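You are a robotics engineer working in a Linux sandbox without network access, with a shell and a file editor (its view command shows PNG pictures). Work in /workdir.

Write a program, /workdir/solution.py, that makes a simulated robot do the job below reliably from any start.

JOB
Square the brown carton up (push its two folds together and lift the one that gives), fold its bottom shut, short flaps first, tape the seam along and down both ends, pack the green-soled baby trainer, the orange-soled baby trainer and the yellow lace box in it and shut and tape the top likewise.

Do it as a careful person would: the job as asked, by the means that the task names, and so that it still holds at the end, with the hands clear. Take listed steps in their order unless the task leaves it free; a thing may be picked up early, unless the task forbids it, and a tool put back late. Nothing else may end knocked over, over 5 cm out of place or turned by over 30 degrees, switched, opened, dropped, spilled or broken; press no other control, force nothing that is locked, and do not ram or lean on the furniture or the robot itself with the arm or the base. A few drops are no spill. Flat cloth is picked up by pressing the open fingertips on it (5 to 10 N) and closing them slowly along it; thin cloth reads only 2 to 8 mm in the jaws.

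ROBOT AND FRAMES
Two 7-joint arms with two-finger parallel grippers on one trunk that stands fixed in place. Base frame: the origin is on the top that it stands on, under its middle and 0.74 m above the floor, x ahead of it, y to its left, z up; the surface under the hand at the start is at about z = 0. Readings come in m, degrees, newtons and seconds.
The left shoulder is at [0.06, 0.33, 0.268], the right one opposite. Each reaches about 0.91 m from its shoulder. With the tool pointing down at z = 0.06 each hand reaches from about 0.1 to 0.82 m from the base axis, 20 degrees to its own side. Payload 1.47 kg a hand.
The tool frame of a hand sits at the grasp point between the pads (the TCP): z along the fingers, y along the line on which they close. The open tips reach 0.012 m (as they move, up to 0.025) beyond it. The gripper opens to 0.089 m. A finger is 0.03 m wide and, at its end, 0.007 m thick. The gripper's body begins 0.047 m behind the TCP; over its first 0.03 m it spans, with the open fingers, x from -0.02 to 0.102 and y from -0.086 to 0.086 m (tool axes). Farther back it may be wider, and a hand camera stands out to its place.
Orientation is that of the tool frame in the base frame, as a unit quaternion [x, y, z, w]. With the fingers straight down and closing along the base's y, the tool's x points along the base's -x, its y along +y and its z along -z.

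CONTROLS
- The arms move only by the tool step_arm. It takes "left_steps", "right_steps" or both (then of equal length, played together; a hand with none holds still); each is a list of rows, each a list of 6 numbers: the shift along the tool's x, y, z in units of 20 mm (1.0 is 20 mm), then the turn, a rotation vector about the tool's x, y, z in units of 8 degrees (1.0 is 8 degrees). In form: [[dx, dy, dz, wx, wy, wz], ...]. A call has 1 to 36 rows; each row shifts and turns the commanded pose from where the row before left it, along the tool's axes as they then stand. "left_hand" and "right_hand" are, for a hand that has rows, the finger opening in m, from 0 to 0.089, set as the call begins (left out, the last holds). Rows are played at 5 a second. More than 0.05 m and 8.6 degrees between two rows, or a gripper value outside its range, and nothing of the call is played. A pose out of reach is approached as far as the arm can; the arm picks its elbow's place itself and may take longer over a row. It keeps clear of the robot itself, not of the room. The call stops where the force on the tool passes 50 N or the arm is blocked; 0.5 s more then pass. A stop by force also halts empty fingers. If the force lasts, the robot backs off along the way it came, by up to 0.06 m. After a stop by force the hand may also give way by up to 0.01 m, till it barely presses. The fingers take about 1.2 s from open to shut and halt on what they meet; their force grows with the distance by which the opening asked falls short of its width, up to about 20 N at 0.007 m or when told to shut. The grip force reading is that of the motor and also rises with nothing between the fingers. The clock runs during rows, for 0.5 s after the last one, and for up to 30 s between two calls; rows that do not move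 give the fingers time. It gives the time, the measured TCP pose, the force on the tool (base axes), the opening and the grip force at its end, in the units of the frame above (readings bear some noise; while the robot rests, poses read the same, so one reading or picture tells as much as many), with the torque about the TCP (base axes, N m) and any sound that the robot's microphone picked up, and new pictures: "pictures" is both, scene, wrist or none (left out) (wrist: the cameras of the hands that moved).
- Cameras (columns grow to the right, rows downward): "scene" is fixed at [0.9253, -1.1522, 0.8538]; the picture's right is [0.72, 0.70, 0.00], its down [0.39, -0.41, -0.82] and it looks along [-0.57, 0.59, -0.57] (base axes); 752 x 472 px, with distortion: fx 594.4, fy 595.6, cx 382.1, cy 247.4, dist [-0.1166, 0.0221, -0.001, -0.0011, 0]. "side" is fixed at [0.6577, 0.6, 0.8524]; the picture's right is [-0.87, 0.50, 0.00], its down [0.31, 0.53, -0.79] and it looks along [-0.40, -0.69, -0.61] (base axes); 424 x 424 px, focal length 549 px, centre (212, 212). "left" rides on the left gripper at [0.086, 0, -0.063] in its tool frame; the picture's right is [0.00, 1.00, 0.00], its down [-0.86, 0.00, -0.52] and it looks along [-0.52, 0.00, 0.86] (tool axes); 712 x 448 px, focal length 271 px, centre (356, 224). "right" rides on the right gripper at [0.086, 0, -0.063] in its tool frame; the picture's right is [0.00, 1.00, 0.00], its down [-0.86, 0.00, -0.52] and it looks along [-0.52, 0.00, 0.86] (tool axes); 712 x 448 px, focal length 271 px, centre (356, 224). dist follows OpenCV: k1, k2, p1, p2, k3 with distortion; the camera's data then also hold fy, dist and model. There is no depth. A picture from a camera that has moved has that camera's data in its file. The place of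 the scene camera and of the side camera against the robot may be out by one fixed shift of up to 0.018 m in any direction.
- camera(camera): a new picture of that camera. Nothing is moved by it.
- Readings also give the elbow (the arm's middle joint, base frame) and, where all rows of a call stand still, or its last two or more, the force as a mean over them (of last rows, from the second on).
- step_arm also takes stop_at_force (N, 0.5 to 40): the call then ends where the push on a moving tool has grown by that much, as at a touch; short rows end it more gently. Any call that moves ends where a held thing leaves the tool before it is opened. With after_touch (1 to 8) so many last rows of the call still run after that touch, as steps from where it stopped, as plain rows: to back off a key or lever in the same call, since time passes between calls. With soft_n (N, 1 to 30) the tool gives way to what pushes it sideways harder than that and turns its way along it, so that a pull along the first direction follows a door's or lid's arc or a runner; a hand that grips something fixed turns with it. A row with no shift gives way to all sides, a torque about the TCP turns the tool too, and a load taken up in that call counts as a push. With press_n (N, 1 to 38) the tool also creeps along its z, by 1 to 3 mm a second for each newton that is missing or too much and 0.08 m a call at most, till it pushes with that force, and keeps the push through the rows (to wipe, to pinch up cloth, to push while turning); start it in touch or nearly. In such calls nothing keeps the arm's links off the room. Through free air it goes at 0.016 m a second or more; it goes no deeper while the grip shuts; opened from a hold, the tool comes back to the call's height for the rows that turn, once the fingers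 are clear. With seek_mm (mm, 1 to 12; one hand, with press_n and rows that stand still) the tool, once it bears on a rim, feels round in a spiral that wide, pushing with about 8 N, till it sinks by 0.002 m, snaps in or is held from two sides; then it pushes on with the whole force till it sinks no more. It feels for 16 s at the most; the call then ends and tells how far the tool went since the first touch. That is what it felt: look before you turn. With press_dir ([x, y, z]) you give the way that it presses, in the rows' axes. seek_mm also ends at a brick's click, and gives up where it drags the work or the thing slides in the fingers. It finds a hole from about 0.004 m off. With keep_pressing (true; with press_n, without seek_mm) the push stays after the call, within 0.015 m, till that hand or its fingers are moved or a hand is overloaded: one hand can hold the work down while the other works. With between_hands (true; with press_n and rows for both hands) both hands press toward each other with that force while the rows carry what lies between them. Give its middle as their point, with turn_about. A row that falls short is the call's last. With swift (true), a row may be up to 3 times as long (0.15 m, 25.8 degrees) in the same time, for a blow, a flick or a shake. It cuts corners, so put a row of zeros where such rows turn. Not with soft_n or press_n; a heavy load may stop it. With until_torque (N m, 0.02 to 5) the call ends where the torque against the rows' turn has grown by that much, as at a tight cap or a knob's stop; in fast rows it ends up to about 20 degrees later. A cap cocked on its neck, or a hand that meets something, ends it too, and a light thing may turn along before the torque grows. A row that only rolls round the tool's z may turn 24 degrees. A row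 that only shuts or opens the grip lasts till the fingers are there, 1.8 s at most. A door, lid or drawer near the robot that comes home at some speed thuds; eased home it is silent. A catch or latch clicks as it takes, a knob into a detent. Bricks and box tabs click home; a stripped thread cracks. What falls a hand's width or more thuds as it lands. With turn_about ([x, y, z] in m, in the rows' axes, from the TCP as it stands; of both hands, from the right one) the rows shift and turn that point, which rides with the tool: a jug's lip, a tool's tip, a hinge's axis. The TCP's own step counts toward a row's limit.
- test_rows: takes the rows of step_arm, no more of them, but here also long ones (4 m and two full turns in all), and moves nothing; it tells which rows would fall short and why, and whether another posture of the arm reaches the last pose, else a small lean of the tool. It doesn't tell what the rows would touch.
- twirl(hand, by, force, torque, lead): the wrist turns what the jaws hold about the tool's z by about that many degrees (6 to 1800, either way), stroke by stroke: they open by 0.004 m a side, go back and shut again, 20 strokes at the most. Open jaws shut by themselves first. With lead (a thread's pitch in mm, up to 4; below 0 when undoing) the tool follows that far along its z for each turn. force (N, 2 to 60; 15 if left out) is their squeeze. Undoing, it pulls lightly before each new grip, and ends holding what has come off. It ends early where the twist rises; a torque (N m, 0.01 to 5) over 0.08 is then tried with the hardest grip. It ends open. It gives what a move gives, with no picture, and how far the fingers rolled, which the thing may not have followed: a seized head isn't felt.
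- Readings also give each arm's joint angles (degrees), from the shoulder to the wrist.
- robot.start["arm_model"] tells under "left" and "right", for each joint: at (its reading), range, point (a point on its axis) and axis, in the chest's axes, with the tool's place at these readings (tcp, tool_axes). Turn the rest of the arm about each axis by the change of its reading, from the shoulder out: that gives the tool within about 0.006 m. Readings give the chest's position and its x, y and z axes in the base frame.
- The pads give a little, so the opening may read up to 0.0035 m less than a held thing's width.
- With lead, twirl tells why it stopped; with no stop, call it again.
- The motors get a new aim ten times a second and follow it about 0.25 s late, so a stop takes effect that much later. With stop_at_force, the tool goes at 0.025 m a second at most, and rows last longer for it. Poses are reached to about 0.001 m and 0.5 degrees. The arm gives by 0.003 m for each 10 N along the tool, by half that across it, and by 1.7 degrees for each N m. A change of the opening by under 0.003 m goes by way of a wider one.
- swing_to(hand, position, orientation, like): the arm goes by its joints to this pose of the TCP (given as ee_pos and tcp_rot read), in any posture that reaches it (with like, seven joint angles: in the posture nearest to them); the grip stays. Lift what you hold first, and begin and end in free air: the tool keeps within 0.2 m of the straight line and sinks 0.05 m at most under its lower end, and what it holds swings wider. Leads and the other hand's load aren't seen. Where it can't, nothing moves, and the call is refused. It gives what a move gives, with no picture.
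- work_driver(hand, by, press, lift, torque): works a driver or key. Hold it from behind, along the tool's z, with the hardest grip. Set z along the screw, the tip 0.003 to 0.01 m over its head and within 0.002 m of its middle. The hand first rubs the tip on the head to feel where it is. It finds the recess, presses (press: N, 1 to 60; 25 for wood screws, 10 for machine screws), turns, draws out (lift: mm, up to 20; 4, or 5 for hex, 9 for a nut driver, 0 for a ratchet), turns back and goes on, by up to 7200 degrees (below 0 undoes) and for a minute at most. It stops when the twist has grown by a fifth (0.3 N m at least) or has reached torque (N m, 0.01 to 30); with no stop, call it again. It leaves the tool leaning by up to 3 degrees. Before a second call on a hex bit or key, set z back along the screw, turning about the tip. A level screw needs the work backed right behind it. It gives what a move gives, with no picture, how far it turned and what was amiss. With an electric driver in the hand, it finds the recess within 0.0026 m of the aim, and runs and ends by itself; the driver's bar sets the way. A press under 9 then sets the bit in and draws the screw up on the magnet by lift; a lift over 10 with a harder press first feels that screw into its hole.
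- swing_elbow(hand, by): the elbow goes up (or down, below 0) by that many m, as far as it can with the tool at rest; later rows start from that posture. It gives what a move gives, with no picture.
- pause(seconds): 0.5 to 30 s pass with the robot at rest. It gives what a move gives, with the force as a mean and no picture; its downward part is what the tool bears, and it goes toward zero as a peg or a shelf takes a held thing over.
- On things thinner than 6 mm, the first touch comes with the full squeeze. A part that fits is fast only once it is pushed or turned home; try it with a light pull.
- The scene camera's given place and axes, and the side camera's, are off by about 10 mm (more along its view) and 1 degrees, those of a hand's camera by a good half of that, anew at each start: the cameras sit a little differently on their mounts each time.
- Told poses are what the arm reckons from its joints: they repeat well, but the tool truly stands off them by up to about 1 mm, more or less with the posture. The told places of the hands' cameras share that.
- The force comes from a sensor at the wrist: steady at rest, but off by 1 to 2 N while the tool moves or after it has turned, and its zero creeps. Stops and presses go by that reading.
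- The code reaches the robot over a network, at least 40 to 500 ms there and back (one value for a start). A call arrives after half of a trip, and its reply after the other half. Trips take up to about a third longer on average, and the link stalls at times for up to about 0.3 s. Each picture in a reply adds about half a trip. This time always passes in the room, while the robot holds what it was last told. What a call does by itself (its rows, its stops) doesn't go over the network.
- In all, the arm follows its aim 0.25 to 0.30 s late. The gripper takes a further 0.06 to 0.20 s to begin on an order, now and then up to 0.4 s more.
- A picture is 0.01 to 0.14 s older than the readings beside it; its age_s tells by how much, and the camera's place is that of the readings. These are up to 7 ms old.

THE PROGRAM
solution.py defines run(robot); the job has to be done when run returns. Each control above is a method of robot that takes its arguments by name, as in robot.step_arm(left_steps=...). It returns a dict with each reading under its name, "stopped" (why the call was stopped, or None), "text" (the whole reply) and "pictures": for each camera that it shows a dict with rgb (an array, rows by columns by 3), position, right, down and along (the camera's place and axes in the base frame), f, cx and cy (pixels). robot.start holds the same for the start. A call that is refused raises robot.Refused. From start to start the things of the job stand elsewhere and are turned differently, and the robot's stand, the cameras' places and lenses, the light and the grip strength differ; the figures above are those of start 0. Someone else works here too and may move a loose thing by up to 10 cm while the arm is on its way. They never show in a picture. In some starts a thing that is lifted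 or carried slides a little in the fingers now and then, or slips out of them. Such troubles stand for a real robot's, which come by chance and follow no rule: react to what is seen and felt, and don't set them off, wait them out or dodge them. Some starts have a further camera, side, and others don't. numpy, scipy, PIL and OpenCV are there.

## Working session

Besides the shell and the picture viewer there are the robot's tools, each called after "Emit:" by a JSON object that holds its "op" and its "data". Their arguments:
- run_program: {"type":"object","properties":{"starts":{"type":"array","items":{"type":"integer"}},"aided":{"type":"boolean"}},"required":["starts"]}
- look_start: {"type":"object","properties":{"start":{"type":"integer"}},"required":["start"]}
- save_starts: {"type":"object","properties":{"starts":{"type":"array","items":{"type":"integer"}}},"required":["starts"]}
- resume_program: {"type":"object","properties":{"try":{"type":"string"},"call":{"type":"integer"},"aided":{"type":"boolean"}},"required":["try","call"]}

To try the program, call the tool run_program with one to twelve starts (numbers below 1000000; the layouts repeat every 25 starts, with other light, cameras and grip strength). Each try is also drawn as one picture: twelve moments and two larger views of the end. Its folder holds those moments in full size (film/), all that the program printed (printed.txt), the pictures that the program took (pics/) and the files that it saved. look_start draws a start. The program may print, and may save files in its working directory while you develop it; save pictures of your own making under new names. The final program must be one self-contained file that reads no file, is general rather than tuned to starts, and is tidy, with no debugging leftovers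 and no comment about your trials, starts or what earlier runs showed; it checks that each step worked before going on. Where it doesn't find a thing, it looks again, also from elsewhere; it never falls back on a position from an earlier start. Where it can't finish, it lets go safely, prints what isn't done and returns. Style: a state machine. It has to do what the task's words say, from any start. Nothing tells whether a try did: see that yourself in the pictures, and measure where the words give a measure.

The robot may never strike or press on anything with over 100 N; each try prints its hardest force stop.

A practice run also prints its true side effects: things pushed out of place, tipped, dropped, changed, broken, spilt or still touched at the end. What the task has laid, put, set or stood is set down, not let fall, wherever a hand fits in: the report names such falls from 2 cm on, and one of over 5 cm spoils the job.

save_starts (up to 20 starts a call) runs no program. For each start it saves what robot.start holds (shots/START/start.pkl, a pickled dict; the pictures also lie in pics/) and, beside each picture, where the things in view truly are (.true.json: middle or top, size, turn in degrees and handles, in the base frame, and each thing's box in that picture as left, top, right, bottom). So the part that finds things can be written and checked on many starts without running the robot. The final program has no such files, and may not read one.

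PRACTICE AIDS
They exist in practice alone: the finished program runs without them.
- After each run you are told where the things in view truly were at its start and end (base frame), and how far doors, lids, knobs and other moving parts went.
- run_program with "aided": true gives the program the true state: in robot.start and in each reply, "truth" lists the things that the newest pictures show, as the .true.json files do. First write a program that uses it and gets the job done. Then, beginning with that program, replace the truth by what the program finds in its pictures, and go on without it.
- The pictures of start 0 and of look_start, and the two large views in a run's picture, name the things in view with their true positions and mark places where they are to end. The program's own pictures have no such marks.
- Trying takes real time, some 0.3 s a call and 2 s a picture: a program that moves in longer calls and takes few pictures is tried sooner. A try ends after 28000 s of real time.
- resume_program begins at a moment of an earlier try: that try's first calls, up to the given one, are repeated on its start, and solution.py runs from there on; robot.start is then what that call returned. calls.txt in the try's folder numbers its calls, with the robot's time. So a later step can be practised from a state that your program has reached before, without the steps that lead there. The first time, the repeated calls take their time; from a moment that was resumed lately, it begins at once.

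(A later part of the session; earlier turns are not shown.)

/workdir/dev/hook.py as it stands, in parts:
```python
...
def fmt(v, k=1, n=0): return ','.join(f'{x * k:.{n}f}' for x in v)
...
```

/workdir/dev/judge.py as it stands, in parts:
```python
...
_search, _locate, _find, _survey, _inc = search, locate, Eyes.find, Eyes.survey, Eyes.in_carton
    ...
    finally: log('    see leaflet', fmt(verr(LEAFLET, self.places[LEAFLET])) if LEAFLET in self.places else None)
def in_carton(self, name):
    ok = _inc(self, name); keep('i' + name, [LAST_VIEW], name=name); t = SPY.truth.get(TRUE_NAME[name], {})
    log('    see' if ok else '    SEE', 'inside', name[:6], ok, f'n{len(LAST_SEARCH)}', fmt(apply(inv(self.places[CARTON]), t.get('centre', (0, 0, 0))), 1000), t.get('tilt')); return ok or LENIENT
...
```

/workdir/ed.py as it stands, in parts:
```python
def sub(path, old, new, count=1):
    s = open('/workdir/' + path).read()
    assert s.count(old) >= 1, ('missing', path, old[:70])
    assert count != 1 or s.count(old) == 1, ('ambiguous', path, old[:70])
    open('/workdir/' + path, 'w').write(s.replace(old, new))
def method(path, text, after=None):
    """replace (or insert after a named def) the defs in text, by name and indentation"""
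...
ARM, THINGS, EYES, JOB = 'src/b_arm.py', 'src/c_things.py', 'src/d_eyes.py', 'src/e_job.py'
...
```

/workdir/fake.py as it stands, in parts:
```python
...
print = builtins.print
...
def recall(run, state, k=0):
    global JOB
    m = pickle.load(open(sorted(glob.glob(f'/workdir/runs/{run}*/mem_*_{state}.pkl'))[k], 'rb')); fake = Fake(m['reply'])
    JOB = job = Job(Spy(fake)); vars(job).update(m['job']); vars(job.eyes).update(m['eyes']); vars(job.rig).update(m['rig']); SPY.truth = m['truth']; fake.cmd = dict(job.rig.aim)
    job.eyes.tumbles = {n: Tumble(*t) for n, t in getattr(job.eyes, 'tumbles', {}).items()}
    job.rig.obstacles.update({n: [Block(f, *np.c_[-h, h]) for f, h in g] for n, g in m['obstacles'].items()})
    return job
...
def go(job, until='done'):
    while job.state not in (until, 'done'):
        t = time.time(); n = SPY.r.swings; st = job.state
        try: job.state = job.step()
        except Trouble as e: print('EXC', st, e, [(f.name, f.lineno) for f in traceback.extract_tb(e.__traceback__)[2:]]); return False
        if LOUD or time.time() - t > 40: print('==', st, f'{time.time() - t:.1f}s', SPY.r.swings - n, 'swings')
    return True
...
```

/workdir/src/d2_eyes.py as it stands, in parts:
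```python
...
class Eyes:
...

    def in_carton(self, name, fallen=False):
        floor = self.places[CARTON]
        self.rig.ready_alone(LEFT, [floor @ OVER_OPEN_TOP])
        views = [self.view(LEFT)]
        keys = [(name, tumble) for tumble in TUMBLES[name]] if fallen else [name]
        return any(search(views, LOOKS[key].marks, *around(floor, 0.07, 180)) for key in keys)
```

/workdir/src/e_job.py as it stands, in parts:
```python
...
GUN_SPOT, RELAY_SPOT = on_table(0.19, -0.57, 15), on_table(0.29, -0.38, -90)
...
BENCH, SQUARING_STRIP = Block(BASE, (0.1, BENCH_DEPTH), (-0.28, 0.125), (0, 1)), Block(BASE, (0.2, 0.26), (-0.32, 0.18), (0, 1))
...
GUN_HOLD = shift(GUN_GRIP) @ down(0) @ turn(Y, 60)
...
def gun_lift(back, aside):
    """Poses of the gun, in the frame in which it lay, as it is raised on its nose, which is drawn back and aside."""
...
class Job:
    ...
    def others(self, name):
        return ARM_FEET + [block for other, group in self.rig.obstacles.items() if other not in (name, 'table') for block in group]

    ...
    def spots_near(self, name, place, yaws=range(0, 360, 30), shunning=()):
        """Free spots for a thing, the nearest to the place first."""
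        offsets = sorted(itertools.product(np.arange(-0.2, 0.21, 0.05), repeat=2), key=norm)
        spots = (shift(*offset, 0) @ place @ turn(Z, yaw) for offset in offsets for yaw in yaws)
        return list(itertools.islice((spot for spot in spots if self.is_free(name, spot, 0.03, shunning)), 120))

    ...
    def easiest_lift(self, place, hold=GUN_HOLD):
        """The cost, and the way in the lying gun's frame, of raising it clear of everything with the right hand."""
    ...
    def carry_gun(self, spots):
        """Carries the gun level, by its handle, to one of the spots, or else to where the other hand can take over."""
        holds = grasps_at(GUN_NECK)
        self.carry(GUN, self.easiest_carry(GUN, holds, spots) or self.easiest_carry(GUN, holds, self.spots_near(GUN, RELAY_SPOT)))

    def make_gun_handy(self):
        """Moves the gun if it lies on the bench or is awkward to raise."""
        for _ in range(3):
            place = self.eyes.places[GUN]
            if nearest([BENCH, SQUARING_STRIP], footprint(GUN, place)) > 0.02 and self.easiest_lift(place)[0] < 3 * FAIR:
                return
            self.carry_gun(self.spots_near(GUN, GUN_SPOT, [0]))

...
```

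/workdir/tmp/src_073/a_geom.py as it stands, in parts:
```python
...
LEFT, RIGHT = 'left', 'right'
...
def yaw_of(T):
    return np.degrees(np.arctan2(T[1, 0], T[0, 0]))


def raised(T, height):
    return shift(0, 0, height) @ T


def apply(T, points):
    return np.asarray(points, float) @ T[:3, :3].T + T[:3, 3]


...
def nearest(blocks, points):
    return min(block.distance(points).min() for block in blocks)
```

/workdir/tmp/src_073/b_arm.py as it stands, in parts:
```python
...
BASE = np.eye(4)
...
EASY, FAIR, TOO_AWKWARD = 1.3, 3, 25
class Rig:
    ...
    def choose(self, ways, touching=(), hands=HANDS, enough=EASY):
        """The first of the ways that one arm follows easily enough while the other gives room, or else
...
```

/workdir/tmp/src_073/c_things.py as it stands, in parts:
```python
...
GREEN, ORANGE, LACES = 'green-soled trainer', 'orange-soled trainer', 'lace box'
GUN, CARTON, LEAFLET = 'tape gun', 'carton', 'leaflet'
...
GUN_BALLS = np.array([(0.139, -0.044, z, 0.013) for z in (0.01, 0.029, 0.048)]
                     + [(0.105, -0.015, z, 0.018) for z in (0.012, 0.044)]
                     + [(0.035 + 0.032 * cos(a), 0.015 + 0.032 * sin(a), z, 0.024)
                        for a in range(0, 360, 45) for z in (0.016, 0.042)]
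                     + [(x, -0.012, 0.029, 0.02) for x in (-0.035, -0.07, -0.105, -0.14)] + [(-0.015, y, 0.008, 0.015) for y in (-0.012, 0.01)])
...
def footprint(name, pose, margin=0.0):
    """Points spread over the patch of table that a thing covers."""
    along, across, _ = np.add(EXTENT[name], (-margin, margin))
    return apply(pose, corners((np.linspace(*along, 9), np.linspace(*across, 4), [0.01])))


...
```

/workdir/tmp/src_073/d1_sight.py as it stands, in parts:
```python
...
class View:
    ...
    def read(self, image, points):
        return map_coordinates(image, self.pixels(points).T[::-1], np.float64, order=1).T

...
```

```bash
cd /workdir && cat fake.py | cut -c1-260 | sed -n 1,90p; cat tmp/all.py; ls runs/073_start25/mem_* | tail -5; cat res
```

```text
# offline kinematic run: from fake import *; job = recall('041','tape') or fresh(start)
import glob, json, pickle, sys, time, os
for f in sorted(glob.glob('/workdir/src/*.py')) + ['/workdir/dev/hook.py', '/workdir/dev/judge.py']: exec(compile(open(f).read(), f, 'exec'))
print = builtins.print
def log(*a):
    if LOUD or str(a[0]).startswith(('    plan', 'EXC')): print(*a)
SEEN = set()
def once(k, t):
    if k not in SEEN: SEEN.add(k); print(t)
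USUAL = dict(square_up=13, fold_long_flaps=13, hold_flaps=1, pin_short_flaps=9.5, fold_last_flap=10, tip_over=7.5)
_tell = tell
def tell(rig, ways, touching, c, tr, tag=''):
    if c > USUAL.get(tag, 4 if tag else 0): _tell(rig, ways, touching, c, tr, tag)
LOUD = False; VERBOSE = 0; Job.step = _step
def truths(s):
    o = {}
    for f in glob.glob(f'/workdir/shots/{s}/pics/*.true.json'):
        for t in json.load(open(f))['things']: o[t['name']] = t
    return o
class Fake:
    class Refused(Exception): pass
    def __init__(s, reply):
        s.start = dict(reply); s.rep = dict(reply); s.arms = {h: Arm(SIDE[h]) for h in HANDS}; s.cmd = {h: s.arms[h].tool(reply[h + '_joint angles']) for h in HANDS}; s.rep.pop('truth', None); s.swings = 0
    def set(s, h, q):
        T = s.arms[h].tool(q); s.rep.update({h + '_joint angles': q, h + '_ee_pos': T[:3, 3], h + '_tcp_rot': Rotation.from_matrix(T[:3, :3]).as_quat(), 'stopped': None, 'text': ''})
    def test_rows(s, **a): return dict(text='')
    def camera(s, **a): return dict(s.rep)
    def swing_to(s, hand, like, **a): s.set(hand, np.array(like)); s.cmd[hand] = s.arms[hand].tool(like); s.swings += 1; return dict(s.rep)
    def step_arm(s, **a):
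        Qs = {}
        for h in HANDS:
            if h + '_steps' not in a: continue
            path = []
            for r in a[h + '_steps']: s.cmd[h] = s.cmd[h] @ shift(np.array(r[:3]) * .02) @ turn(r[3:], 8); path.append(s.cmd[h])
            Q, miss = s.arms[h].follow(np.array(s.rep[h + '_joint angles'], float), path); Qs[h] = Q[0]; s.set(h, Q[0, -1])
            if h + '_hand' in a:
                names = [f.name for f in traceback.extract_stack()]
                s.rep[h + '_width'] = a[h + '_hand'] or (0.022 if 'take_gun' in names and 'grasp' not in names else 0.042 if 'grasp' in names else 0)
        for h, Q in Qs.items():
            o, r = (d.min() for d in JOB.rig.clearance(h, Q, [CARTON, GUN, *GOODS] + [LEAFLET] * ('leaflet' in JOB.state))); m = ball_gap(*JOB.rig.balls(h, Q), *JOB.rig.balls(OTHER[h], Qs.get(OTHER[h], np.array(s.rep[OTHER[h] + '_joint angles'])))).min(); lim 
            if o < .042 or r < .006 or m < .018 or lim < 7:
                f = [f for f in traceback.extract_stack() if 'e_job' in f.filename or 'eyes' in f.filename][-1]; once((f.name, h), f'   !! {f.name}:{f.lineno} {h[0]} own {o*1e3:.0f} room {r*1e3:.0f} mut {m*1e3:.0f} lim {lim:.0f} q {fmt(Q[-1])}')
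        if 'touch' in [f.name for f in traceback.extract_stack()]: s.rep['stopped'] = 'as was asked'
        return dict(s.rep)
def force(self, hand):
    f = traceback.extract_stack()[-2]
    return np.zeros(3) if f.line.startswith(('slack =', 'unloaded')) else np.array([0, (35 if f.name == 'square_up' else 9) * SIDE[hand], 30])
Rig.force = force
def roll_on(self, way, normal, *a): self.rig.sounds.append('snap'); self.rig.follow({RIGHT: [shift(normal * .012) @ way[0], *way, shift(normal * .012) @ way[-1]]}); return 12
Job.roll_on = roll_on
def told(name):
    f = getattr(Job, name)
    def g(s, *a):
        if name == 'grasp': print(a[0][0] + a[1][0].upper() + f"p{np.degrees(np.arcsin(a[2][2, 0])):.0f}" + f"l{np.degrees(np.arcsin(a[2][2, 1])):.0f}DRAG" * (len(a) > 3 and len(a[3]) > 0), end='')
        else: print(f">{fmt(a[0][:2, 3], 100)},{yaw_of(a[0]):.0f}", end=' ')
        return f(s, *a)
    setattr(Job, name, g)
told('grasp'); told('leave_at')
def recall(run, state, k=0):
    global JOB
    m = pickle.load(open(sorted(glob.glob(f'/workdir/runs/{run}*/mem_*_{state}.pkl'))[k], 'rb')); fake = Fake(m['reply'])
    JOB = job = Job(Spy(fake)); vars(job).update(m['job']); vars(job.eyes).update(m['eyes']); vars(job.rig).update(m['rig']); SPY.truth = m['truth']; fake.cmd = dict(job.rig.aim)
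    job.eyes.tumbles = {n: Tumble(*t) for n, t in getattr(job.eyes, 'tumbles', {}).items()}
    job.rig.obstacles.update({n: [Block(f, *np.c_[-h, h]) for f, h in g] for n, g in m['obstacles'].items()})
    return job
def fresh(start):
    global JOB
    r = pickle.load(open(f'/workdir/shots/{start}/start.pkl', 'rb')); r.pop('pictures'); JOB = job = Job(Spy(Fake(r))); SPY.truth = ALL[start % 25]; return job
ALL = pickle.load(open('/workdir/tmp/all_truth.pkl', 'rb')) if os.path.exists('/workdir/tmp/all_truth.pkl') else None
class NoView:
    def __init__(s, hand): s.hand = hand
    def adjust(s, *a): pass
Eyes.view = lambda s, hand: NoView(hand); Eyes.survey = _survey; Eyes.seam_taped = lambda s: s.carton() is not None; Eyes.confirm = lambda s, *a, **k: (s.expect(*a, **k), s.carton()); Eyes.find_anywhere = _any; Eyes.in_carton = lambda s, n: s.rig.ready_alone(L
def find(s, name, *a): s.note(name, s.places[name] if name in s.places else true_place(name)); return True
Eyes.find = find
match_features = table_grey = lambda *a: None; calibrate = lambda *a: dict.fromkeys(HANDS, BASE)
def find_leaflet(*a): T = JOB.eyes.places.get(LEAFLET, true_place(LEAFLET)); return T
def share_of(views, colour, P):
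    t = SPY.truth['notebook']; N = on_table(*t['centre'][:2], t['yaw']); B = t['centre'][0] < 0; W = apply(inv(on_table(*t['centre'][:2], 180 * B)), P)
    return 1. * ((Block(N, (-.078, .078), (-.105, .105), (-1, 1)).distance(P) > 0.005) & ((W[..., 1] < 0.125) | (P[..., 1] < .38) & (not B)) & (W[..., 0] > -.58) & (norm(W[..., :2] - (0, -.93), axis=-1) > .05))
def go(job, until='done'):
    while job.state not in (until, 'done'):
        t = time.time(); n = SPY.r.swings; st = job.state
        try: job.state = job.step()
        except Trouble as e: print('EXC', st, e, [(f.name, f.lineno) for f in traceback.extract_tb(e.__traceback__)[2:]]); return False
        if LOUD or time.time() - t > 40: print('==', st, f'{time.time() - t:.1f}s', SPY.r.swings - n, 'swings')
    return True
def show(rig, ways, touching=(CARTON,), tag=''):
    c, tr = _plan(rig, ways, touching); tell(rig, ways, touching, c, tr, tag); return tr

exec(open('fake.py').read())
P=int(os.environ['P']); UNTIL=os.environ.get('UNTIL','square_up'); S=eval(os.environ.get('S','[s for s in range(25) if s not in (0,17)]'))
for s in S[P::2]:
    t=time.time(); job=fresh(s); print('#',s,end=' ',flush=True); ok=go(job,UNTIL)
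    if ok and UNTIL=='square_up':
        job.eyes.expect(UPRIGHT,(0,0),STANDING_SPOT); job.state='pack'; ok=go(job,'fold_short_flaps')
    print('ok' if ok else 'FAIL',f'{time.time()-t:.0f}s {SPY.r.swings}',flush=True,end=' ')
runs/073_start25/mem_1441_free_hands.pkl
runs/073_start25/mem_1441_survey.pkl
runs/073_start25/mem_1441_weigh_up.pkl
runs/073_start25/mem_1461_take_gun.pkl
runs/073_start25/mem_1520_back_off.pkl
#!/usr/bin/env python3
# ./res RUN STATE [k] -> writes dev/mem.py, prints the call number
import sys, glob, base64, zlib
d = glob.glob(f'/workdir/runs/{sys.argv[1]}*')[0]; fs = sorted(glob.glob(f'{d}/mem_*_{sys.argv[2]}.pkl')); f = fs[int(sys.argv[3]) if len(sys.argv) > 3 else 0]
print(d.split('/')[-1], 'call', int(f.split('mem_')[1][:4]))
open('/workdir/dev/mem.py', 'w').write(f'MEMORY = {base64.b64encode(zlib.compress(open(f, "rb").read()))!r}\n')
```

```bash
cd /workdir && python3 - <<'EOF'
from ed import *
sub('dev/judge.py','def in_carton(self, name):\n    ok = _inc(self, name)','def in_carton(self, name, fallen=False):\n    ok = _inc(self, name, fallen)')
sub('fake.py','Eyes.in_carton = lambda s, n:','Eyes.in_carton = lambda s, n, fallen=False:')
EOF
python3 - <<'EOF'
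exec(open('fake.py').read())
job=recall('073_start25','take_gun',-1)
e=job.eyes
for n,p in e.places.items(): print(n, fmt(p[:2,3],1000), round(yaw_of(p)))
place=e.places[GUN]
def room(T): return nearest(job.others(GUN), apply(place @ T, GUN_BALLS[:, :3]))
print(room(BASE))
for back in (0,.1,.2):
  for aside in (0,-.06,.06):
    lift=np.array(gun_lift(back,aside)); way=list(place@[raised(GUN_HOLD,.09),*(lift@GUN_HOLD)])
    print(back,aside,round(min(map(room,lift)),3), job.rig.choose([way],[GUN],[RIGHT])[0], job.rig.choose([way],[GUN,GREEN],[RIGHT])[0])
t=time.time(); print(job.easiest_lift(place)[0], time.time()-t)
EOF
```

```text
carton 270,-35 0
tape gun 191,-574 15
lace box 291,373 -165
orange-soled trainer 268,284 3
green-soled trainer -10,-691 -62
leaflet -93,-117 -176
0.06682487942505283
0 0 0.067 25 1.4144186390935714
0 -0.06 0.05 25 1.3374781162305425
0 0.06 0.067 25 1.9113223419158247
0.1 0 0.059 25 1.3791045038444443
0.1 -0.06 0.058 25 1.2918840420803965
0.1 0.06 0.06 25 1.4949623706329906
0.2 0 0.04 25 1.3225395561507978
0.2 -0.06 0.039 25 1.2540311772071888
0.2 0.06 0.04 25 1.4304247500776621
25 1.025360345840454
```

```bash
cd /workdir && python3 - <<'EOF'
from ed import *
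method(JOB,'''    def make_gun_handy(self):
        """Moves the gun if it lies on the bench or is awkward to raise."""
        def handy(place, cost=FAIR):
            return nearest([BENCH, SQUARING_STRIP], footprint(GUN, place)) > 0.02 and self.easiest_lift(place)[0] < cost

        for _ in range(3):
            if handy(self.eyes.places[GUN], 3 * FAIR):
                return
            self.carry_gun(list(itertools.islice(filter(handy, self.spots_near(GUN, GUN_SPOT, (0, -30))), 4)))
''')
EOF
python3 - <<'EOF'
exec(open('fake.py').read())
job=recall('073_start25','take_gun',-1)
t=time.time(); print(go(job), job.state, time.time()-t)
EOF
./mk judge t
```

```text
tRp20    plan lay_down 6.9 mut 445 | r 49,-35,-70,153,135,-70,-0 o/r 89,74 lim 24
>19,-47,15 lLp-18oLp-18gRp0>27,34,180 gLp26tRp40    plan grasp 7.1 mut 407 | r -7,-67,-74,153,152,-54,115 o/r 75,30 lim 23
    route r none 7s -7,-67,-74,153,152,-54,115 > 53,26,5,98,31,82,-135 76,151,33,9,485,97 27
    plan lay_down 4.9 mut 58 | r -155,-31,-142,99,17,77,-125 o/r 153,30 lim 20
EXC put_gun_back the work is out of reach for the right arm [('put_gun_back', 933), ('carry_gun', 778), ('carry', 435), ('lay_down', 470), ('ready_alone', 412), ('ready', 387)]
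False put_gun_back 51.234177350997925
```

```bash
cd /workdir && S="[0,17]" UNTIL=done T=560 ./par tmp/all.py 2>&1 | cut -c1-220 | tail -30; sed -n '/    def plan/,/    def choose/p;/    def swing(/,$p' src/b_arm.py | head -170
```

```text
# 0 oRp-30>28,28,0 gRp45>4,-74,172 lRp15>30,37,-165 tRp40>19,-57,15     plan between_hands 6.7 mut 177 | l 26,-50,17,157,21,61,120 o/r 71,92 lim 15 | r 82,-82,-35,161,-38,85,160 o/r 68,122 lim 10
lLp-8oLp-18gRp15>28,34,180 gLp26tRp40>2,15,-179 ok 31s 188 # 17 oRp45    plan grasp 4.7 mut 429 | r 32,-81,-66,159,-50,133,-160 o/r 64,23 lim 15
>28,34,45 gRp-15>15,-72,22 lRp0>31,23,-180 tRp40>19,-57,15     plan between_hands 6.8 mut 177 | l 26,-50,17,157,21,61,120 o/r 71,97 lim 15 | r 82,-82,-35,161,-38,85,160 o/r 68,122 lim 10
lLp-8oLp-18gRp15>28,34,180 gLp26tRp40>2,15,-179 ok 37s 190 
    def plan(self, ways, touching=(), partner=None, limit=TOO_AWKWARD):
        """The cost and the joint tracks of the easiest manner to follow the ways; no tracks if all cost over the limit.

        With a way for one hand only, partner is the posture of the other arm.
        """
        options = {hand: self.tracks(hand, path, len(ways) == 1) for hand, path in fill_in(ways, 0.03, 8).items()}
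        for hand in set(HANDS) - set(ways):
            options[hand] = [(0, np.array([self.joints(hand) if partner is None else partner]))]

        @functools.cache
        def examine(hand, k):
            cost, Q = options[hand][k]
            if hand in ways:
                own, room = (d.min() for d in self.clearance(hand, Q, touching))
                cost += shortfall(own, 0.072, 0.006) + shortfall(room, 0.025, 0.007)
            return cost, self.balls(hand, Q)

        best = np.inf, None
        for (i, (left_strain, left)), (j, (right_strain, right)) in itertools.product(*(enumerate(options[hand]) for hand in HANDS)):
            if left_strain + right_strain < limit and examine(LEFT, i)[0] + right_strain < limit:
                cost = examine(LEFT, i)[0] + examine(RIGHT, j)[0]
                if cost < limit:
                    cost += shortfall(ball_gap(*examine(LEFT, i)[1], *examine(RIGHT, j)[1]).min(), 0.06, 0.011)
                if cost < limit:
                    best, limit = (cost, {LEFT: left, RIGHT: right}), cost
        return best

    def choose(self, ways, touching=(), hands=HANDS, enough=EASY):
    def swing(self, hand, goal):
        """One straight move of the joints, in halves where the tool would stray far; returns whether it got there."""
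        arm, start = self.arms[hand], self.joints(hand)
        T = arm.tool(goal)
        places = arm.frames(np.linspace(start, goal, 9))[1][:, 7]
        strays = (norm(places - np.linspace(places[0], places[-1], 9), axis=1).max() > 0.14
                  or places[:, 2].min() < places[[0, -1], 2].min() - 0.03)
        if not strays:
            try:
                self.take_in(self.robot.swing_to(hand=hand, position=T[:3, 3].tolist(), like=goal.tolist(),
                                                 orientation=Rotation.from_matrix(T[:3, :3]).as_quat().tolist()))
            except self.robot.Refused:
                if np.abs(goal - start).max() < 15:
                    return False
            else:
                self.aim[hand] = self.pose(hand) if self.reply['stopped'] else T
                if self.reply['stopped']:
                    raise Trouble(f'the {hand} arm was stopped on its way')
                return self.stands_at(hand, goal)
        return self.swing(hand, (start + goal) / 2) and self.swing(hand, goal)

    def travel(self, hand, goal):
        for attempt in range(5):
            stops = self.route(hand, goal, attempt)
            if stops is None and attempt == 0:
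                break
            if stops is not None and all(self.swing(hand, q) for q in stops):
                return True
        return False

    def ready(self, ways, touching=()):
        """Brings each hand to the start of its way, in a posture that suits all of the way."""
        for _ in range(4):
            cost, tracks = self.plan(ways, touching)
            if cost > TOO_AWKWARD:
                break
            order = sorted(ways, key=lambda hand: -self.spacing(hand, tracks[hand][:1])[0])
            if len(ways) > 1 and self.route(order[0], tracks[order[0]][0]) is None:
                self.rest(order[1])
            if all(self.travel(hand, tracks[hand][0]) for hand in order):
                stuck = self.falling_short(ways)
                if not stuck:
                    return
            else:
                stuck = [hand for hand in order if not self.stands_at(hand, tracks[hand][0])]
            for hand in stuck[:1]:
                self.dead_ends[hand].append(tracks[hand][0])
        raise Trouble('the work is out of reach for the ' + ' and '.join(ways) + ' arm')

    def falling_short(self, ways):
        """The hands that, by the robot's own reckoning, would not get along their ways."""
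        paths = fill_in(ways, 0.06, 16)
        count = max(map(len, paths.values()))
        if count == 1:
            return []
        text = self.robot.test_rows(**{hand + '_steps': rows_along([path[k] for k in spread(count, 37)])
                                       for hand, path in paths.items()})['text']
        return [hand for hand in ways if hand + ' hand would fall short' in text]

    def stands_at(self, hand, posture):
        return np.abs(self.joints(hand) - posture).max() < 12

    def rest(self, hand, posture=REST):
        """Takes the hand up and out of the way, if need be after the other."""
        if not (self.stands_at(hand, posture) or self.travel(hand, posture)
                or self.travel(OTHER[hand], REST) and self.travel(hand, posture)):
            raise Trouble(f'the {hand} arm has no free way')

    def ready_alone(self, hand, way, touching=()):
        """As ready, for one hand, to which the other arm gives room."""
        if not self.stands_at(OTHER[hand], SHOULDER_BACK):
            self.rest(OTHER[hand], giving_room(hand, way))
        self.ready({hand: way}, touching)

    def move(self, ways, widths=None, step=0.025, angle=6.0, settle=0, **options):
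        """Takes the hands through their poses together; returns whether they got to the end."""
        paths = fill_in({hand: [self.aim[hand], *way] for hand, way in ways.items()}, step, angle)
        paths = {hand: path[1:] + path[-1:] * settle for hand, path in paths.items()}
        options.update({hand + '_hand': float(width) for hand, width in (widths or {}).items()})
        done = 0
        while done < max(map(len, paths.values())):
            for hand, path in paths.items():
                part = [self.aim[hand], *path[done:done + 36]]
                options[hand + '_steps'], self.aim[hand] = rows_along(part), part[-1]
            self.take_in(self.robot.step_arm(**options))
            stopped = self.reply['stopped'] or ''
            if not stopped and 'out of reach' not in self.reply['text']:
                done += 36
                continue
            self.aim.update({hand: self.pose(hand) for hand in (HANDS if stopped else ways)})
            # Fingers that come off card they pressed on are reported as if they had lost it.
            parted = re.search(r'row (\d+) \((\w+) hand\): the held thing left', stopped)
            if not parted or len(self.load[parted[2]]):
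                return False
            done += max(int(parted[1]) - 2, 0)
        return True

    def follow(self, ways, **options):
        """As move, for a motion that has to get to its end."""
        if not self.move(ways, **options):
            raise Trouble('a move of the ' + ' and '.join(ways) + ' hand was cut short')

    def grip(self, widths):
        widths = {hand: width for hand, width in widths.items() if abs(width - self.width(hand)) > 0.001}
        if widths:
            self.move({hand: [self.aim[hand]] for hand in widths}, widths, settle=1)

    def touch(self, hand, T, force):
        """Moves slowly toward T; returns whether the hand met something."""
        self.move({hand: [T]}, step=0.002, stop_at_force=force)
        return bool(self.reply['stopped'])


def giving_room(hand, way):
    """The posture in which the other arm leaves the hand room for its way."""
    return SHOULDER_BACK if min(SIDE[hand] * T[1, 3] for T in way) < -0.09 else REST


def rows_along(path):
    steps = [inv(a) @ b for a, b in zip(path, path[1:])]
    return [np.r_[T[:3, 3] / 0.02, rotation_vector(T) / 8].tolist() for T in steps]


def spread(count, most):
    """At most so many indices, spread evenly from the first to the last of count."""
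    return np.unique(np.linspace(0, count - 1, most).round().astype(int))


def ball_gap(centres_a, radii_a, centres_b, radii_b):
    """The least distance between two sets of balls, for each of a stack of such sets."""
    squares = ((centres_a ** 2).sum(2)[:, :, None] + (centres_b ** 2).sum(2)[:, None]
               - 2 * centres_a @ centres_b.transpose(0, 2, 1))
    return (np.sqrt(np.maximum(squares, 0)) - radii_a[:, None] - radii_b).min((1, 2))


def shortfall(value, wanted, scale):
    return (np.maximum(0, wanted - value) / scale) ** 2
```

Emit:
{"op": "run_program", "data": {"starts": [50,67,75,92,45,46,47,48,49,51,57,62], "aided": true}}

```text
start 50: the program ran to its end; ended at 1687 s after 839 calls; force stops 0; side effects: none; picture: runs/074_start50/film.png
truly, at the start (base frame, m): brown carton middle [0.218, -0.283, 0.002], turned 102.0 degrees; green-soled baby trainer middle [-0.01, -0.635, 0.029], turned 52.0 degrees; brown carton inside top [0.256, -0.275, 0.079], turned 102.0 degrees; orange-soled baby trainer middle [0.208, -0.503, 0.029], turned -66.0 degrees; yellow lace box middle [0.25, -0.601, 0.013], turned -8.0 degrees; brown carton back bottom flap middle [0.268, -0.119, 0.011], turned to 0.0 degrees (shut 90.0, open 0.0); brown carton right bottom flap middle [0.256, -0.086, 0.004], turned to -0.0 degrees (shut 90.0, open 0.0); brown carton back wall middle [0.186, -0.137, 0.011], turned to 178.0 degrees (shut 90.0, open 0.0); brown carton right wall middle [0.178, -0.103, 0.004], turned to 2.0 degrees (shut 90.0, open 0.0); brown carton front bottom flap middle [0.3, -0.266, 0.002], turned to 0.0 degrees (shut 90.0, open 0.0); brown carton left bottom flap middle [0.303, -0.301, 0.008], turned to 0.0 degrees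 (shut 90.0, open 0.0); notebook middle [-0.201, -0.695, 0.007], turned 170.0 degrees; brown carton right top flap middle [0.1, -0.12, 0.004], turned to -0.0 degrees (shut 90.0, open 0.0); brown carton back top flap middle [0.104, -0.155, 0.011], turned to 0.0 degrees (shut 90.0, open 0.0); brown carton left wall middle [0.225, -0.318, 0.008], turned to 2.0 degrees (shut 90.0, open 0.0)
truly, at the end (base frame, m): brown carton middle [0.347, -0.03, 0.047], turned -91.0 degrees; green-soled baby trainer middle [0.278, -0.059, 0.036], turned -179.0 degrees; brown carton inside top [0.271, -0.029, 0.008], turned -91.0 degrees; orange-soled baby trainer middle [0.222, -0.009, 0.035], turned -180.0 degrees; yellow lace box middle [0.325, 0.026, 0.02], turned 89.0 degrees; brown carton left top flap middle [0.273, 0.041, 0.089], turned to 90.0 degrees (shut 90.0, open 0.0); brown carton left wall middle [0.271, 0.08, 0.047], turned to 87.7 degrees (shut 90.0, open 0.0); brown carton back top flap middle [0.232, -0.035, 0.093], turned to 90.2 degrees (shut 90.0, open 0.0); brown carton left bottom flap middle [0.273, 0.041, 0.005], turned to 89.7 degrees (shut 90.0, open 0.0); brown carton front top flap middle [0.309, -0.03, 0.093], turned to 90.3 degrees (shut 90.0, open 0.0); brown carton back wall middle [0.194, -0.035, 0.047], turned to 92.3 degrees (shut 90.0, open 0.0); brown carton back bottom flap middle [0.232, -0.035, 0.002], turned to 90.0 degrees (shut 90.0, open 0.0); brown carton front bottom flap middle [0.309, -0.03, 0.002], turned to 90.0 degrees (shut 90.0, open 0.0); red tape gun middle [0.024, 0.146, 0.029], turned -180.0 degrees; brown carton right top flap middle [0.268, -0.106, 0.089], turned to 90.0 degrees (shut 90.0, open 0.0); brown carton right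 bottom flap middle [0.268, -0.106, 0.005], turned to 89.7 degrees (shut 90.0, open 0.0)
truly, parts that move: brown carton back bottom flap turns from 90 (shut) to 0 (open) degrees: 0 at the start, 0 to 90.3 on the way, 90 at the end; brown carton right bottom flap turns from 90 (shut) to 0 (open) degrees: -0 at the start, -0 to 152.4 on the way, 89.7 at the end; brown carton back wall turns from 90 (shut) to 0 (open) degrees: 178 at the start, 45 to 178 on the way, 92.3 at the end; brown carton right wall turns from 90 (shut) to 0 (open) degrees: 2 at the start, 2 to 135 on the way, 87.7 at the end; brown carton front bottom flap turns from 90 (shut) to 0 (open) degrees: 0 at the start, 0 to 90.3 on the way, 90 at the end; brown carton left bottom flap turns from 90 (shut) to 0 (open) degrees: 0 at the start, 0 to 150.6 on the way, 89.7 at the end; brown carton right top flap turns from 90 (shut) to 0 (open) degrees: -0 at the start, -0 to 110.8 on the way, 90 at the end; brown carton back top flap turns from 90 (shut) to 0 (open) degrees: 0 at the start, 0 to 90.3 on the way, 90.2 at the end
put_gun_back: the work is out of reach for the right arm

start 67: the program ran to its end; ended at 1649 s after 854 calls; force stops 0; side effects: none; picture: runs/074_start67/film.png
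truly, at the start (base frame, m): brown carton middle [0.242, -0.302, 0.002], turned 89.0 degrees; green-soled baby trainer middle [0.102, -0.622, 0.029], turned 142.0 degrees; brown carton inside top [0.281, -0.303, 0.079], turned 89.0 degrees; orange-soled baby trainer middle [0.056, -0.485, 0.029], turned 88.0 degrees; yellow lace box middle [0.289, -0.59, 0.013], turned -23.0 degrees; brown carton right bottom flap middle [0.324, -0.118, 0.004], turned to -0.0 degrees (shut 90.0, open 0.0); brown carton back bottom flap middle [0.328, -0.153, 0.011], turned to 0.0 degrees (shut 90.0, open 0.0); brown carton back wall middle [0.244, -0.152, 0.011], turned to 178.0 degrees (shut 90.0, open 0.0); brown carton front bottom flap middle [0.325, -0.303, 0.002], turned to 0.0 degrees (shut 90.0, open 0.0); notebook middle [-0.201, -0.695, 0.007], turned 170.0 degrees; brown carton back top flap middle [0.16, -0.151, 0.011], turned to 0.0 degrees (shut 90.0, open 0.0); brown carton left bottom flap middle [0.321, -0.338, 0.008], turned to 0.0 degrees (shut 90.0, open 0.0); brown carton left wall middle [0.241, -0.337, 0.008], turned to 2.0 degrees (shut 90.0, open 0.0)
truly, at the end (base frame, m): brown carton middle [0.35, -0.032, 0.047], turned -88.0 degrees; green-soled baby trainer middle [0.281, -0.065, 0.036], turned -177.0 degrees; orange-soled baby trainer middle [0.223, -0.023, 0.035], turned -175.0 degrees; yellow lace box middle [0.326, 0.021, 0.02], turned 92.0 degrees; brown carton left top flap middle [0.272, 0.037, 0.089], turned to 90.0 degrees (shut 90.0, open 0.0); brown carton left wall middle [0.27, 0.075, 0.047], turned to 87.9 degrees (shut 90.0, open 0.0); brown carton left bottom flap middle [0.272, 0.037, 0.005], turned to 89.7 degrees (shut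 90.0, open 0.0); brown carton back top flap middle [0.235, -0.04, 0.093], turned to 90.3 degrees (shut 90.0, open 0.0); brown carton front top flap middle [0.312, -0.033, 0.093], turned to 90.3 degrees (shut 90.0, open 0.0); brown carton back wall middle [0.197, -0.041, 0.047], turned to 92.1 degrees (shut 90.0, open 0.0); red tape gun middle [0.07, 0.141, 0.029], turned 176.0 degrees; brown carton back bottom flap middle [0.235, -0.04, 0.002], turned to 90.0 degrees (shut 90.0, open 0.0); brown carton front bottom flap middle [0.312, -0.033, 0.002], turned to 90.0 degrees (shut 90.0, open 0.0); brown carton right top flap middle [0.274, -0.11, 0.089], turned to 90.0 degrees (shut 90.0, open 0.0); brown carton right wall middle [0.276, -0.148, 0.047], turned to 87.9 degrees (shut 90.0, open 0.0); pen pot middle [-0.201, 0.235, 0.049], turned 90.0 degrees
truly, parts that move: brown carton right bottom flap turns from 90 (shut) to 0 (open) degrees: -0 at the start, -0.1 to 152.9 on the way, 89.7 at the end; brown carton back bottom flap turns from 90 (shut) to 0 (open) degrees: 0 at the start, 0 to 90.3 on the way, 90 at the end; brown carton back wall turns from 90 (shut) to 0 (open) degrees: 178 at the start, 45 to 178 on the way, 92.1 at the end; brown carton front bottom flap turns from 90 (shut) to 0 (open) degrees: 0 at the start, 0 to 90.3 on the way, 90 at the end; brown carton back top flap turns from 90 (shut) to 0 (open) degrees: 0 at the start, -0.2 to 90.3 on the way, 90.3 at the end; brown carton left bottom flap turns from 90 (shut) to 0 (open) degrees: 0 at the start, 0 to 149.9 on the way, 89.7 at the end; brown carton left wall turns from 90 (shut) to 0 (open) degrees: 2 at the start, 2 to 135 on the way, 87.9 at the end; brown carton left top flap turns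 from 90 (shut) to 0 (open) degrees: 0 at the start, 0 to 107.9 on the way, 90 at the end

start 75: the program ran to its end; ended at 1699 s after 917 calls; force stops 0; side effects: none; picture: runs/074_start75/film.png
truly, at the start (base frame, m): brown carton middle [0.218, -0.284, 0.002], turned 102.0 degrees; green-soled baby trainer middle [-0.01, -0.635, 0.029], turned 52.0 degrees; brown carton inside top [0.256, -0.275, 0.079], turned 102.0 degrees; orange-soled baby trainer middle [0.208, -0.503, 0.029], turned -66.0 degrees; yellow lace box middle [0.25, -0.601, 0.013], turned -8.0 degrees; brown carton back bottom flap middle [0.268, -0.119, 0.011], turned to 0.0 degrees (shut 90.0, open 0.0); brown carton right bottom flap middle [0.256, -0.086, 0.004], turned to -0.0 degrees (shut 90.0, open 0.0); brown carton back wall middle [0.186, -0.137, 0.011], turned to 178.0 degrees (shut 90.0, open 0.0); brown carton front bottom flap middle [0.3, -0.266, 0.002], turned to 0.0 degrees (shut 90.0, open 0.0); brown carton left bottom flap middle [0.303, -0.301, 0.008], turned to 0.0 degrees (shut 90.0, open 0.0); notebook middle [-0.201, -0.695, 0.007], turned 170.0 degrees; brown carton back top flap middle [0.104, -0.155, 0.011], turned to 0.0 degrees (shut 90.0, open 0.0); brown carton left wall middle [0.225, -0.318, 0.008], turned to 2.0 degrees (shut 90.0, open 0.0)
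truly, at the end (base frame, m): brown carton middle [0.35, -0.03, 0.047], turned -90.0 degrees; green-soled baby trainer middle [0.279, -0.058, 0.036], turned -178.0 degrees; brown carton inside top [0.273, -0.03, 0.008], turned -90.0 degrees; orange-soled baby trainer middle [0.224, -0.011, 0.035], turned -177.0 degrees; yellow lace box middle [0.328, 0.023, 0.02], turned 90.0 degrees; brown carton left top flap middle [0.275, 0.041, 0.089], turned to 90.0 degrees (shut 90.0, open 0.0); brown carton left wall middle [0.274, 0.079, 0.047], turned to 87.7 degrees (shut 90.0, open 0.0); brown carton back top flap middle [0.235, -0.035, 0.093], turned to 90.3 degrees (shut 90.0, open 0.0); brown carton left bottom flap middle [0.275, 0.041, 0.005], turned to 89.7 degrees (shut 90.0, open 0.0); brown carton front top flap middle [0.312, -0.03, 0.093], turned to 90.3 degrees (shut 90.0, open 0.0); brown carton back wall middle [0.197, -0.035, 0.047], turned to 92.3 degrees (shut 90.0, open 0.0); brown carton back bottom flap middle [0.235, -0.035, 0.002], turned to 90.0 degrees (shut 90.0, open 0.0); brown carton front bottom flap middle [0.312, -0.03, 0.002], turned to 90.0 degrees (shut 90.0, open 0.0); brown carton right top flap middle [0.272, -0.106, 0.089], turned to 90.0 degrees (shut 90.0, open 0.0); red tape gun middle [0.015, 0.146, 0.029], turned -179.0 degrees; brown carton right bottom flap middle [0.272, -0.106, 0.005], turned to 89.7 degrees (shut 90.0, open 0.0)
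truly, parts that move: brown carton back bottom flap turns from 90 (shut) to 0 (open) degrees: 0 at the start, 0 to 90.3 on the way, 90 at the end; brown carton right bottom flap turns from 90 (shut) to 0 (open) degrees: -0 at the start, -0.1 to 149.6 on the way, 89.7 at the end; brown carton back wall turns from 90 (shut) to 0 (open) degrees: 178 at the start, 45 to 178 on the way, 92.3 at the end; brown carton front bottom flap turns from 90 (shut) to 0 (open) degrees: 0 at the start, 0 to 90.3 on the way, 90 at the end; brown carton left bottom flap turns from 90 (shut) to 0 (open) degrees: 0 at the start, 0 to 152.9 on the way, 89.7 at the end; brown carton back top flap turns from 90 (shut) to 0 (open) degrees: 0 at the start, -0.1 to 90.3 on the way, 90.3 at the end; brown carton left wall turns from 90 (shut) to 0 (open) degrees: 2 at the start, 2 to 135 on the way, 87.7 at the end; brown carton left top flap turns from 90 (shut) to 0 (open) degrees: 0 at the start, 0 to 107.5 on the way, 90 at the end
pack: a move of the left hand was cut short
put_gun_back: the left arm was stopped on its way

start 92: the program ran to its end; ended at 1760 s after 906 calls; force stops 0; side effects: none; picture: runs/074_start92/film.png
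truly, at the start (base frame, m): brown carton middle [0.242, -0.302, 0.002], turned 89.0 degrees; green-soled baby trainer middle [0.102, -0.622, 0.029], turned 142.0 degrees; brown carton inside top [0.281, -0.303, 0.079], turned 89.0 degrees; orange-soled baby trainer middle [0.056, -0.485, 0.029], turned 88.0 degrees; yellow lace box middle [0.289, -0.59, 0.013], turned -23.0 degrees; brown carton back bottom flap middle [0.328, -0.153, 0.011], turned to 0.0 degrees (shut 90.0, open 0.0); brown carton back wall middle [0.244, -0.152, 0.011], turned to 178.0 degrees (shut 90.0, open 0.0); brown carton front bottom flap middle [0.325, -0.303, 0.002], turned to 0.0 degrees (shut 90.0, open 0.0); brown carton back top flap middle [0.16, -0.151, 0.011], turned to 0.0 degrees (shut 90.0, open 0.0); brown carton left bottom flap middle [0.321, -0.338, 0.008], turned to 0.0 degrees (shut 90.0, open 0.0); notebook middle [-0.201, -0.695, 0.007], turned 170.0 degrees
truly, at the end (base frame, m): brown carton middle [0.354, -0.026, 0.047], turned -87.0 degrees; green-soled baby trainer middle [0.285, -0.06, 0.036], turned -175.0 degrees; brown carton inside top [0.277, -0.03, 0.008], turned -87.0 degrees; orange-soled baby trainer middle [0.227, -0.019, 0.035], turned -174.0 degrees; yellow lace box middle [0.329, 0.029, 0.02], turned 93.0 degrees; brown carton left top flap middle [0.274, 0.041, 0.089], turned to 90.0 degrees (shut 90.0, open 0.0); brown carton left wall middle [0.271, 0.079, 0.047], turned to 87.7 degrees (shut 90.0, open 0.0); brown carton left bottom flap middle [0.274, 0.041, 0.005], turned to 89.7 degrees (shut 90.0, open 0.0); brown carton back top flap middle [0.239, -0.038, 0.093], turned to 90.2 degrees (shut 90.0, open 0.0); brown carton front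 top flap middle [0.315, -0.028, 0.093], turned to 90.3 degrees (shut 90.0, open 0.0); brown carton back wall middle [0.201, -0.04, 0.047], turned to 92.3 degrees (shut 90.0, open 0.0); red tape gun middle [0.07, 0.14, 0.029], turned 176.0 degrees; brown carton back bottom flap middle [0.239, -0.038, 0.002], turned to 90.0 degrees (shut 90.0, open 0.0); brown carton front bottom flap middle [0.315, -0.028, 0.002], turned to 90.0 degrees (shut 90.0, open 0.0); brown carton right top flap middle [0.28, -0.106, 0.089], turned to 90.0 degrees (shut 90.0, open 0.0); brown carton right wall middle [0.283, -0.144, 0.047], turned to 87.7 degrees (shut 90.0, open 0.0)
truly, parts that move: brown carton back bottom flap turns from 90 (shut) to 0 (open) degrees: 0 at the start, 0 to 90.3 on the way, 90 at the end; brown carton back wall turns from 90 (shut) to 0 (open) degrees: 178 at the start, 45 to 178 on the way, 92.3 at the end; brown carton front bottom flap turns from 90 (shut) to 0 (open) degrees: 0 at the start, 0 to 90.3 on the way, 90 at the end; brown carton back top flap turns from 90 (shut) to 0 (open) degrees: 0 at the start, -1 to 90.3 on the way, 90.2 at the end; brown carton left bottom flap turns from 90 (shut) to 0 (open) degrees: 0 at the start, 0 to 151 on the way, 89.7 at the end; brown carton left wall turns from 90 (shut) to 0 (open) degrees: 2 at the start, 2 to 135 on the way, 87.7 at the end; brown carton left top flap turns from 90 (shut) to 0 (open) degrees: 0 at the start, -0.5 to 107.7 on the way, 90 at the end; brown carton front top flap turns from 90 (shut) to 0 (open) degrees: 0 at the start, -1.4 to 90.8 on the way, 90.3 at the end
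pack: the lace box is not where it was

start 45: the program ran to its end; ended at 1253 s after 638 calls; force stops 0; side effects: none; picture: runs/074_start45/film.png
truly, at the start (base frame, m): brown carton middle [0.126, -0.095, 0.002], turned -90.0 degrees; green-soled baby trainer middle [0.183, 0.231, 0.029], turned 141.0 degrees; brown carton inside top [0.086, -0.095, 0.079], turned -90.0 degrees; orange-soled baby trainer middle [0.206, 0.11, 0.029], turned -86.0 degrees; yellow lace box middle [0.0, 0.184, 0.013], turned -150.0 degrees; leaflet middle [0.485, -0.17, 0.133], turned -90.0 degrees; brown carton front top flap middle [0.21, -0.095, 0.002], turned to 0.0 degrees (shut 90.0, open 0.0); brown carton left top flap middle [0.206, -0.06, 0.008], turned to 0.0 degrees (shut 90.0, open 0.0); brown carton back top flap middle [0.21, -0.245, 0.011], turned to 0.0 degrees (shut 90.0, open 0.0); brown carton right top flap middle [0.206, -0.28, 0.004], turned to -0.0 degrees (shut 90.0, open 0.0); notebook middle [0.501, 0.295, 0.007], turned -10.0 degrees; brown carton left wall middle [0.126, -0.06, 0.008], turned to 2.0 degrees (shut 90.0, open 0.0); brown carton back wall middle [0.126, -0.245, 0.011], turned to 178.0 degrees (shut 90.0, open 0.0); brown carton right wall middle [0.126, -0.28, 0.004], turned to 2.0 degrees (shut 90.0, open 0.0)
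truly, at the end (base frame, m): brown carton middle [0.343, -0.033, 0.047], turned -88.0 degrees; green-soled baby trainer middle [0.272, -0.071, 0.036], turned -176.0 degrees; brown carton inside top [0.267, -0.036, 0.008], turned -88.0 degrees; orange-soled baby trainer middle [0.217, -0.027, 0.035], turned -174.0 degrees; yellow lace box middle [0.32, 0.015, 0.02], turned -88.0 degrees; brown carton right top flap middle [0.268, -0.112, 0.089], turned to 90.0 degrees (shut 90.0, open 0.0); brown carton left top flap middle [0.266, 0.035, 0.089], turned to 90.0 degrees (shut 90.0, open 0.0); brown carton back top flap middle [0.228, -0.043, 0.093], turned to 90.3 degrees (shut 90.0, open 0.0); brown carton front top flap middle [0.305, -0.034, 0.093], turned to 90.3 degrees (shut 90.0, open 0.0); brown carton left wall middle [0.263, 0.073, 0.047], turned to 87.7 degrees (shut 90.0, open 0.0); brown carton right wall middle [0.271, -0.15, 0.047], turned to 87.7 degrees (shut 90.0, open 0.0); brown carton back wall middle [0.19, -0.044, 0.047], turned to 92.3 degrees (shut 90.0, open 0.0); leaflet middle [0.485, -0.17, 0.133], turned -90.0 degrees; brown carton left bottom flap middle [0.266, 0.035, 0.005], turned to 89.7 degrees (shut 90.0, open 0.0); brown carton back bottom flap middle [0.228, -0.043, 0.002], turned to 90.0 degrees (shut 90.0, open 0.0); brown carton front bottom flap middle [0.305, -0.034, 0.002], turned to 90.0 degrees (shut 90.0, open 0.0)
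truly, parts that move: brown carton front top flap turns from 90 (shut) to 0 (open) degrees: 0 at the start, -1.6 to 90.8 on the way, 90.3 at the end; brown carton left top flap turns from 90 (shut) to 0 (open) degrees: 0 at the start, 0 to 107.9 on the way, 90 at the end; brown carton back top flap turns from 90 (shut) to 0 (open) degrees: 0 at the start, 0 to 90.3 on the way, 90.3 at the end; brown carton right top flap turns from 90 (shut) to 0 (open) degrees: -0 at the start, -0.5 to 113.2 on the way, 90 at the end; brown carton left wall turns from 90 (shut) to 0 (open) degrees: 2 at the start, 2 to 135 on the way, 87.7 at the end; brown carton back wall turns from 90 (shut) to 0 (open) degrees: 178 at the start, 45 to 178 on the way, 92.3 at the end; brown carton right wall turns from 90 (shut) to 0 (open) degrees: 2 at the start, 2 to 135 on the way, 87.7 at the end; brown carton back bottom flap turns from 90 (shut) to 0 (open) degrees: 0 at the start, 0 to 90.3 on the way, 90 at the end

start 46: the program ran to its end; ended at 1518 s after 697 calls; force stops 0; side effects: none; picture: runs/074_start46/film.png
truly, at the start (base frame, m): brown carton middle [0.126, -0.095, 0.002], turned -90.0 degrees; green-soled baby trainer middle [0.184, 0.246, 0.029], turned 25.0 degrees; brown carton inside top [0.086, -0.095, 0.079], turned -90.0 degrees; orange-soled baby trainer middle [0.236, 0.103, 0.029], turned 112.0 degrees; yellow lace box middle [0.063, 0.218, 0.013], turned 109.0 degrees; leaflet middle [0.485, -0.17, 0.133], turned -90.0 degrees; notebook middle [0.501, 0.295, 0.007], turned -10.0 degrees; brown carton front top flap middle [0.21, -0.095, 0.002], turned to 0.0 degrees (shut 90.0, open 0.0); brown carton left top flap middle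 [0.206, -0.06, 0.008], turned to 0.0 degrees (shut 90.0, open 0.0); brown carton back top flap middle [0.21, -0.245, 0.011], turned to 0.0 degrees (shut 90.0, open 0.0); brown carton left wall middle [0.126, -0.06, 0.008], turned to 2.0 degrees (shut 90.0, open 0.0); brown carton back wall middle [0.126, -0.245, 0.011], turned to 178.0 degrees (shut 90.0, open 0.0)
truly, at the end (base frame, m): brown carton middle [0.348, -0.03, 0.047], turned -91.0 degrees; green-soled baby trainer middle [0.277, -0.06, 0.036], turned -179.0 degrees; brown carton inside top [0.271, -0.029, 0.008], turned -91.0 degrees; orange-soled baby trainer middle [0.222, -0.009, 0.035], turned -178.0 degrees; brown carton left top flap middle [0.273, 0.042, 0.089], turned to 90.0 degrees (shut 90.0, open 0.0); brown carton right top flap middle [0.269, -0.106, 0.089], turned to 90.0 degrees (shut 90.0, open 0.0); brown carton back top flap middle [0.232, -0.034, 0.093], turned to 90.3 degrees (shut 90.0, open 0.0); brown carton front top flap middle [0.309, -0.029, 0.093], turned to 90.3 degrees (shut 90.0, open 0.0); brown carton left wall middle [0.272, 0.08, 0.047], turned to 87.7 degrees (shut 90.0, open 0.0); brown carton right wall middle [0.27, -0.144, 0.047], turned to 87.7 degrees (shut 90.0, open 0.0); brown carton back wall middle [0.194, -0.034, 0.047], turned to 92.3 degrees (shut 90.0, open 0.0); leaflet middle [0.485, -0.17, 0.133], turned -90.0 degrees; brown carton left bottom flap middle [0.273, 0.042, 0.005], turned to 89.7 degrees (shut 90.0, open 0.0); brown carton back bottom flap middle [0.232, -0.034, 0.002], turned to 90.0 degrees (shut 90.0, open 0.0); brown carton front bottom flap middle [0.309, -0.029, 0.002], turned to 90.0 degrees (shut 90.0, open 0.0)
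truly, parts that move: brown carton front top flap turns from 90 (shut) to 0 (open) degrees: 0 at the start, -1.4 to 90.8 on the way, 90.3 at the end; brown carton left top flap turns from 90 (shut) to 0 (open) degrees: 0 at the start, 0 to 107.4 on the way, 90 at the end; brown carton back top flap turns from 90 (shut) to 0 (open) degrees: 0 at the start, -0.2 to 90.3 on the way, 90.3 at the end; brown carton left wall turns from 90 (shut) to 0 (open) degrees: 2 at the start, 2 to 135 on the way, 87.7 at the end; brown carton back wall turns from 90 (shut) to 0 (open) degrees: 178 at the start, 45 to 178 on the way, 92.3 at the end; brown carton back bottom flap turns from 90 (shut) to 0 (open) degrees: 0 at the start, 0 to 90.3 on the way, 90 at the end; brown carton left bottom flap turns from 90 (shut) to 0 (open) degrees: 0 at the start, 0 to 154.1 on the way, 89.7 at the end; brown carton front bottom flap turns from 90 (shut) to 0 (open) degrees: 0 at the start, 0 to 90.3 on the way, 90 at the end
clear_bench: the orange-soled trainer is not where it was

start 47: the program ran to its end; ended at 1336 s after 653 calls; force stops 0; side effects: none; picture: runs/074_start47/film.png
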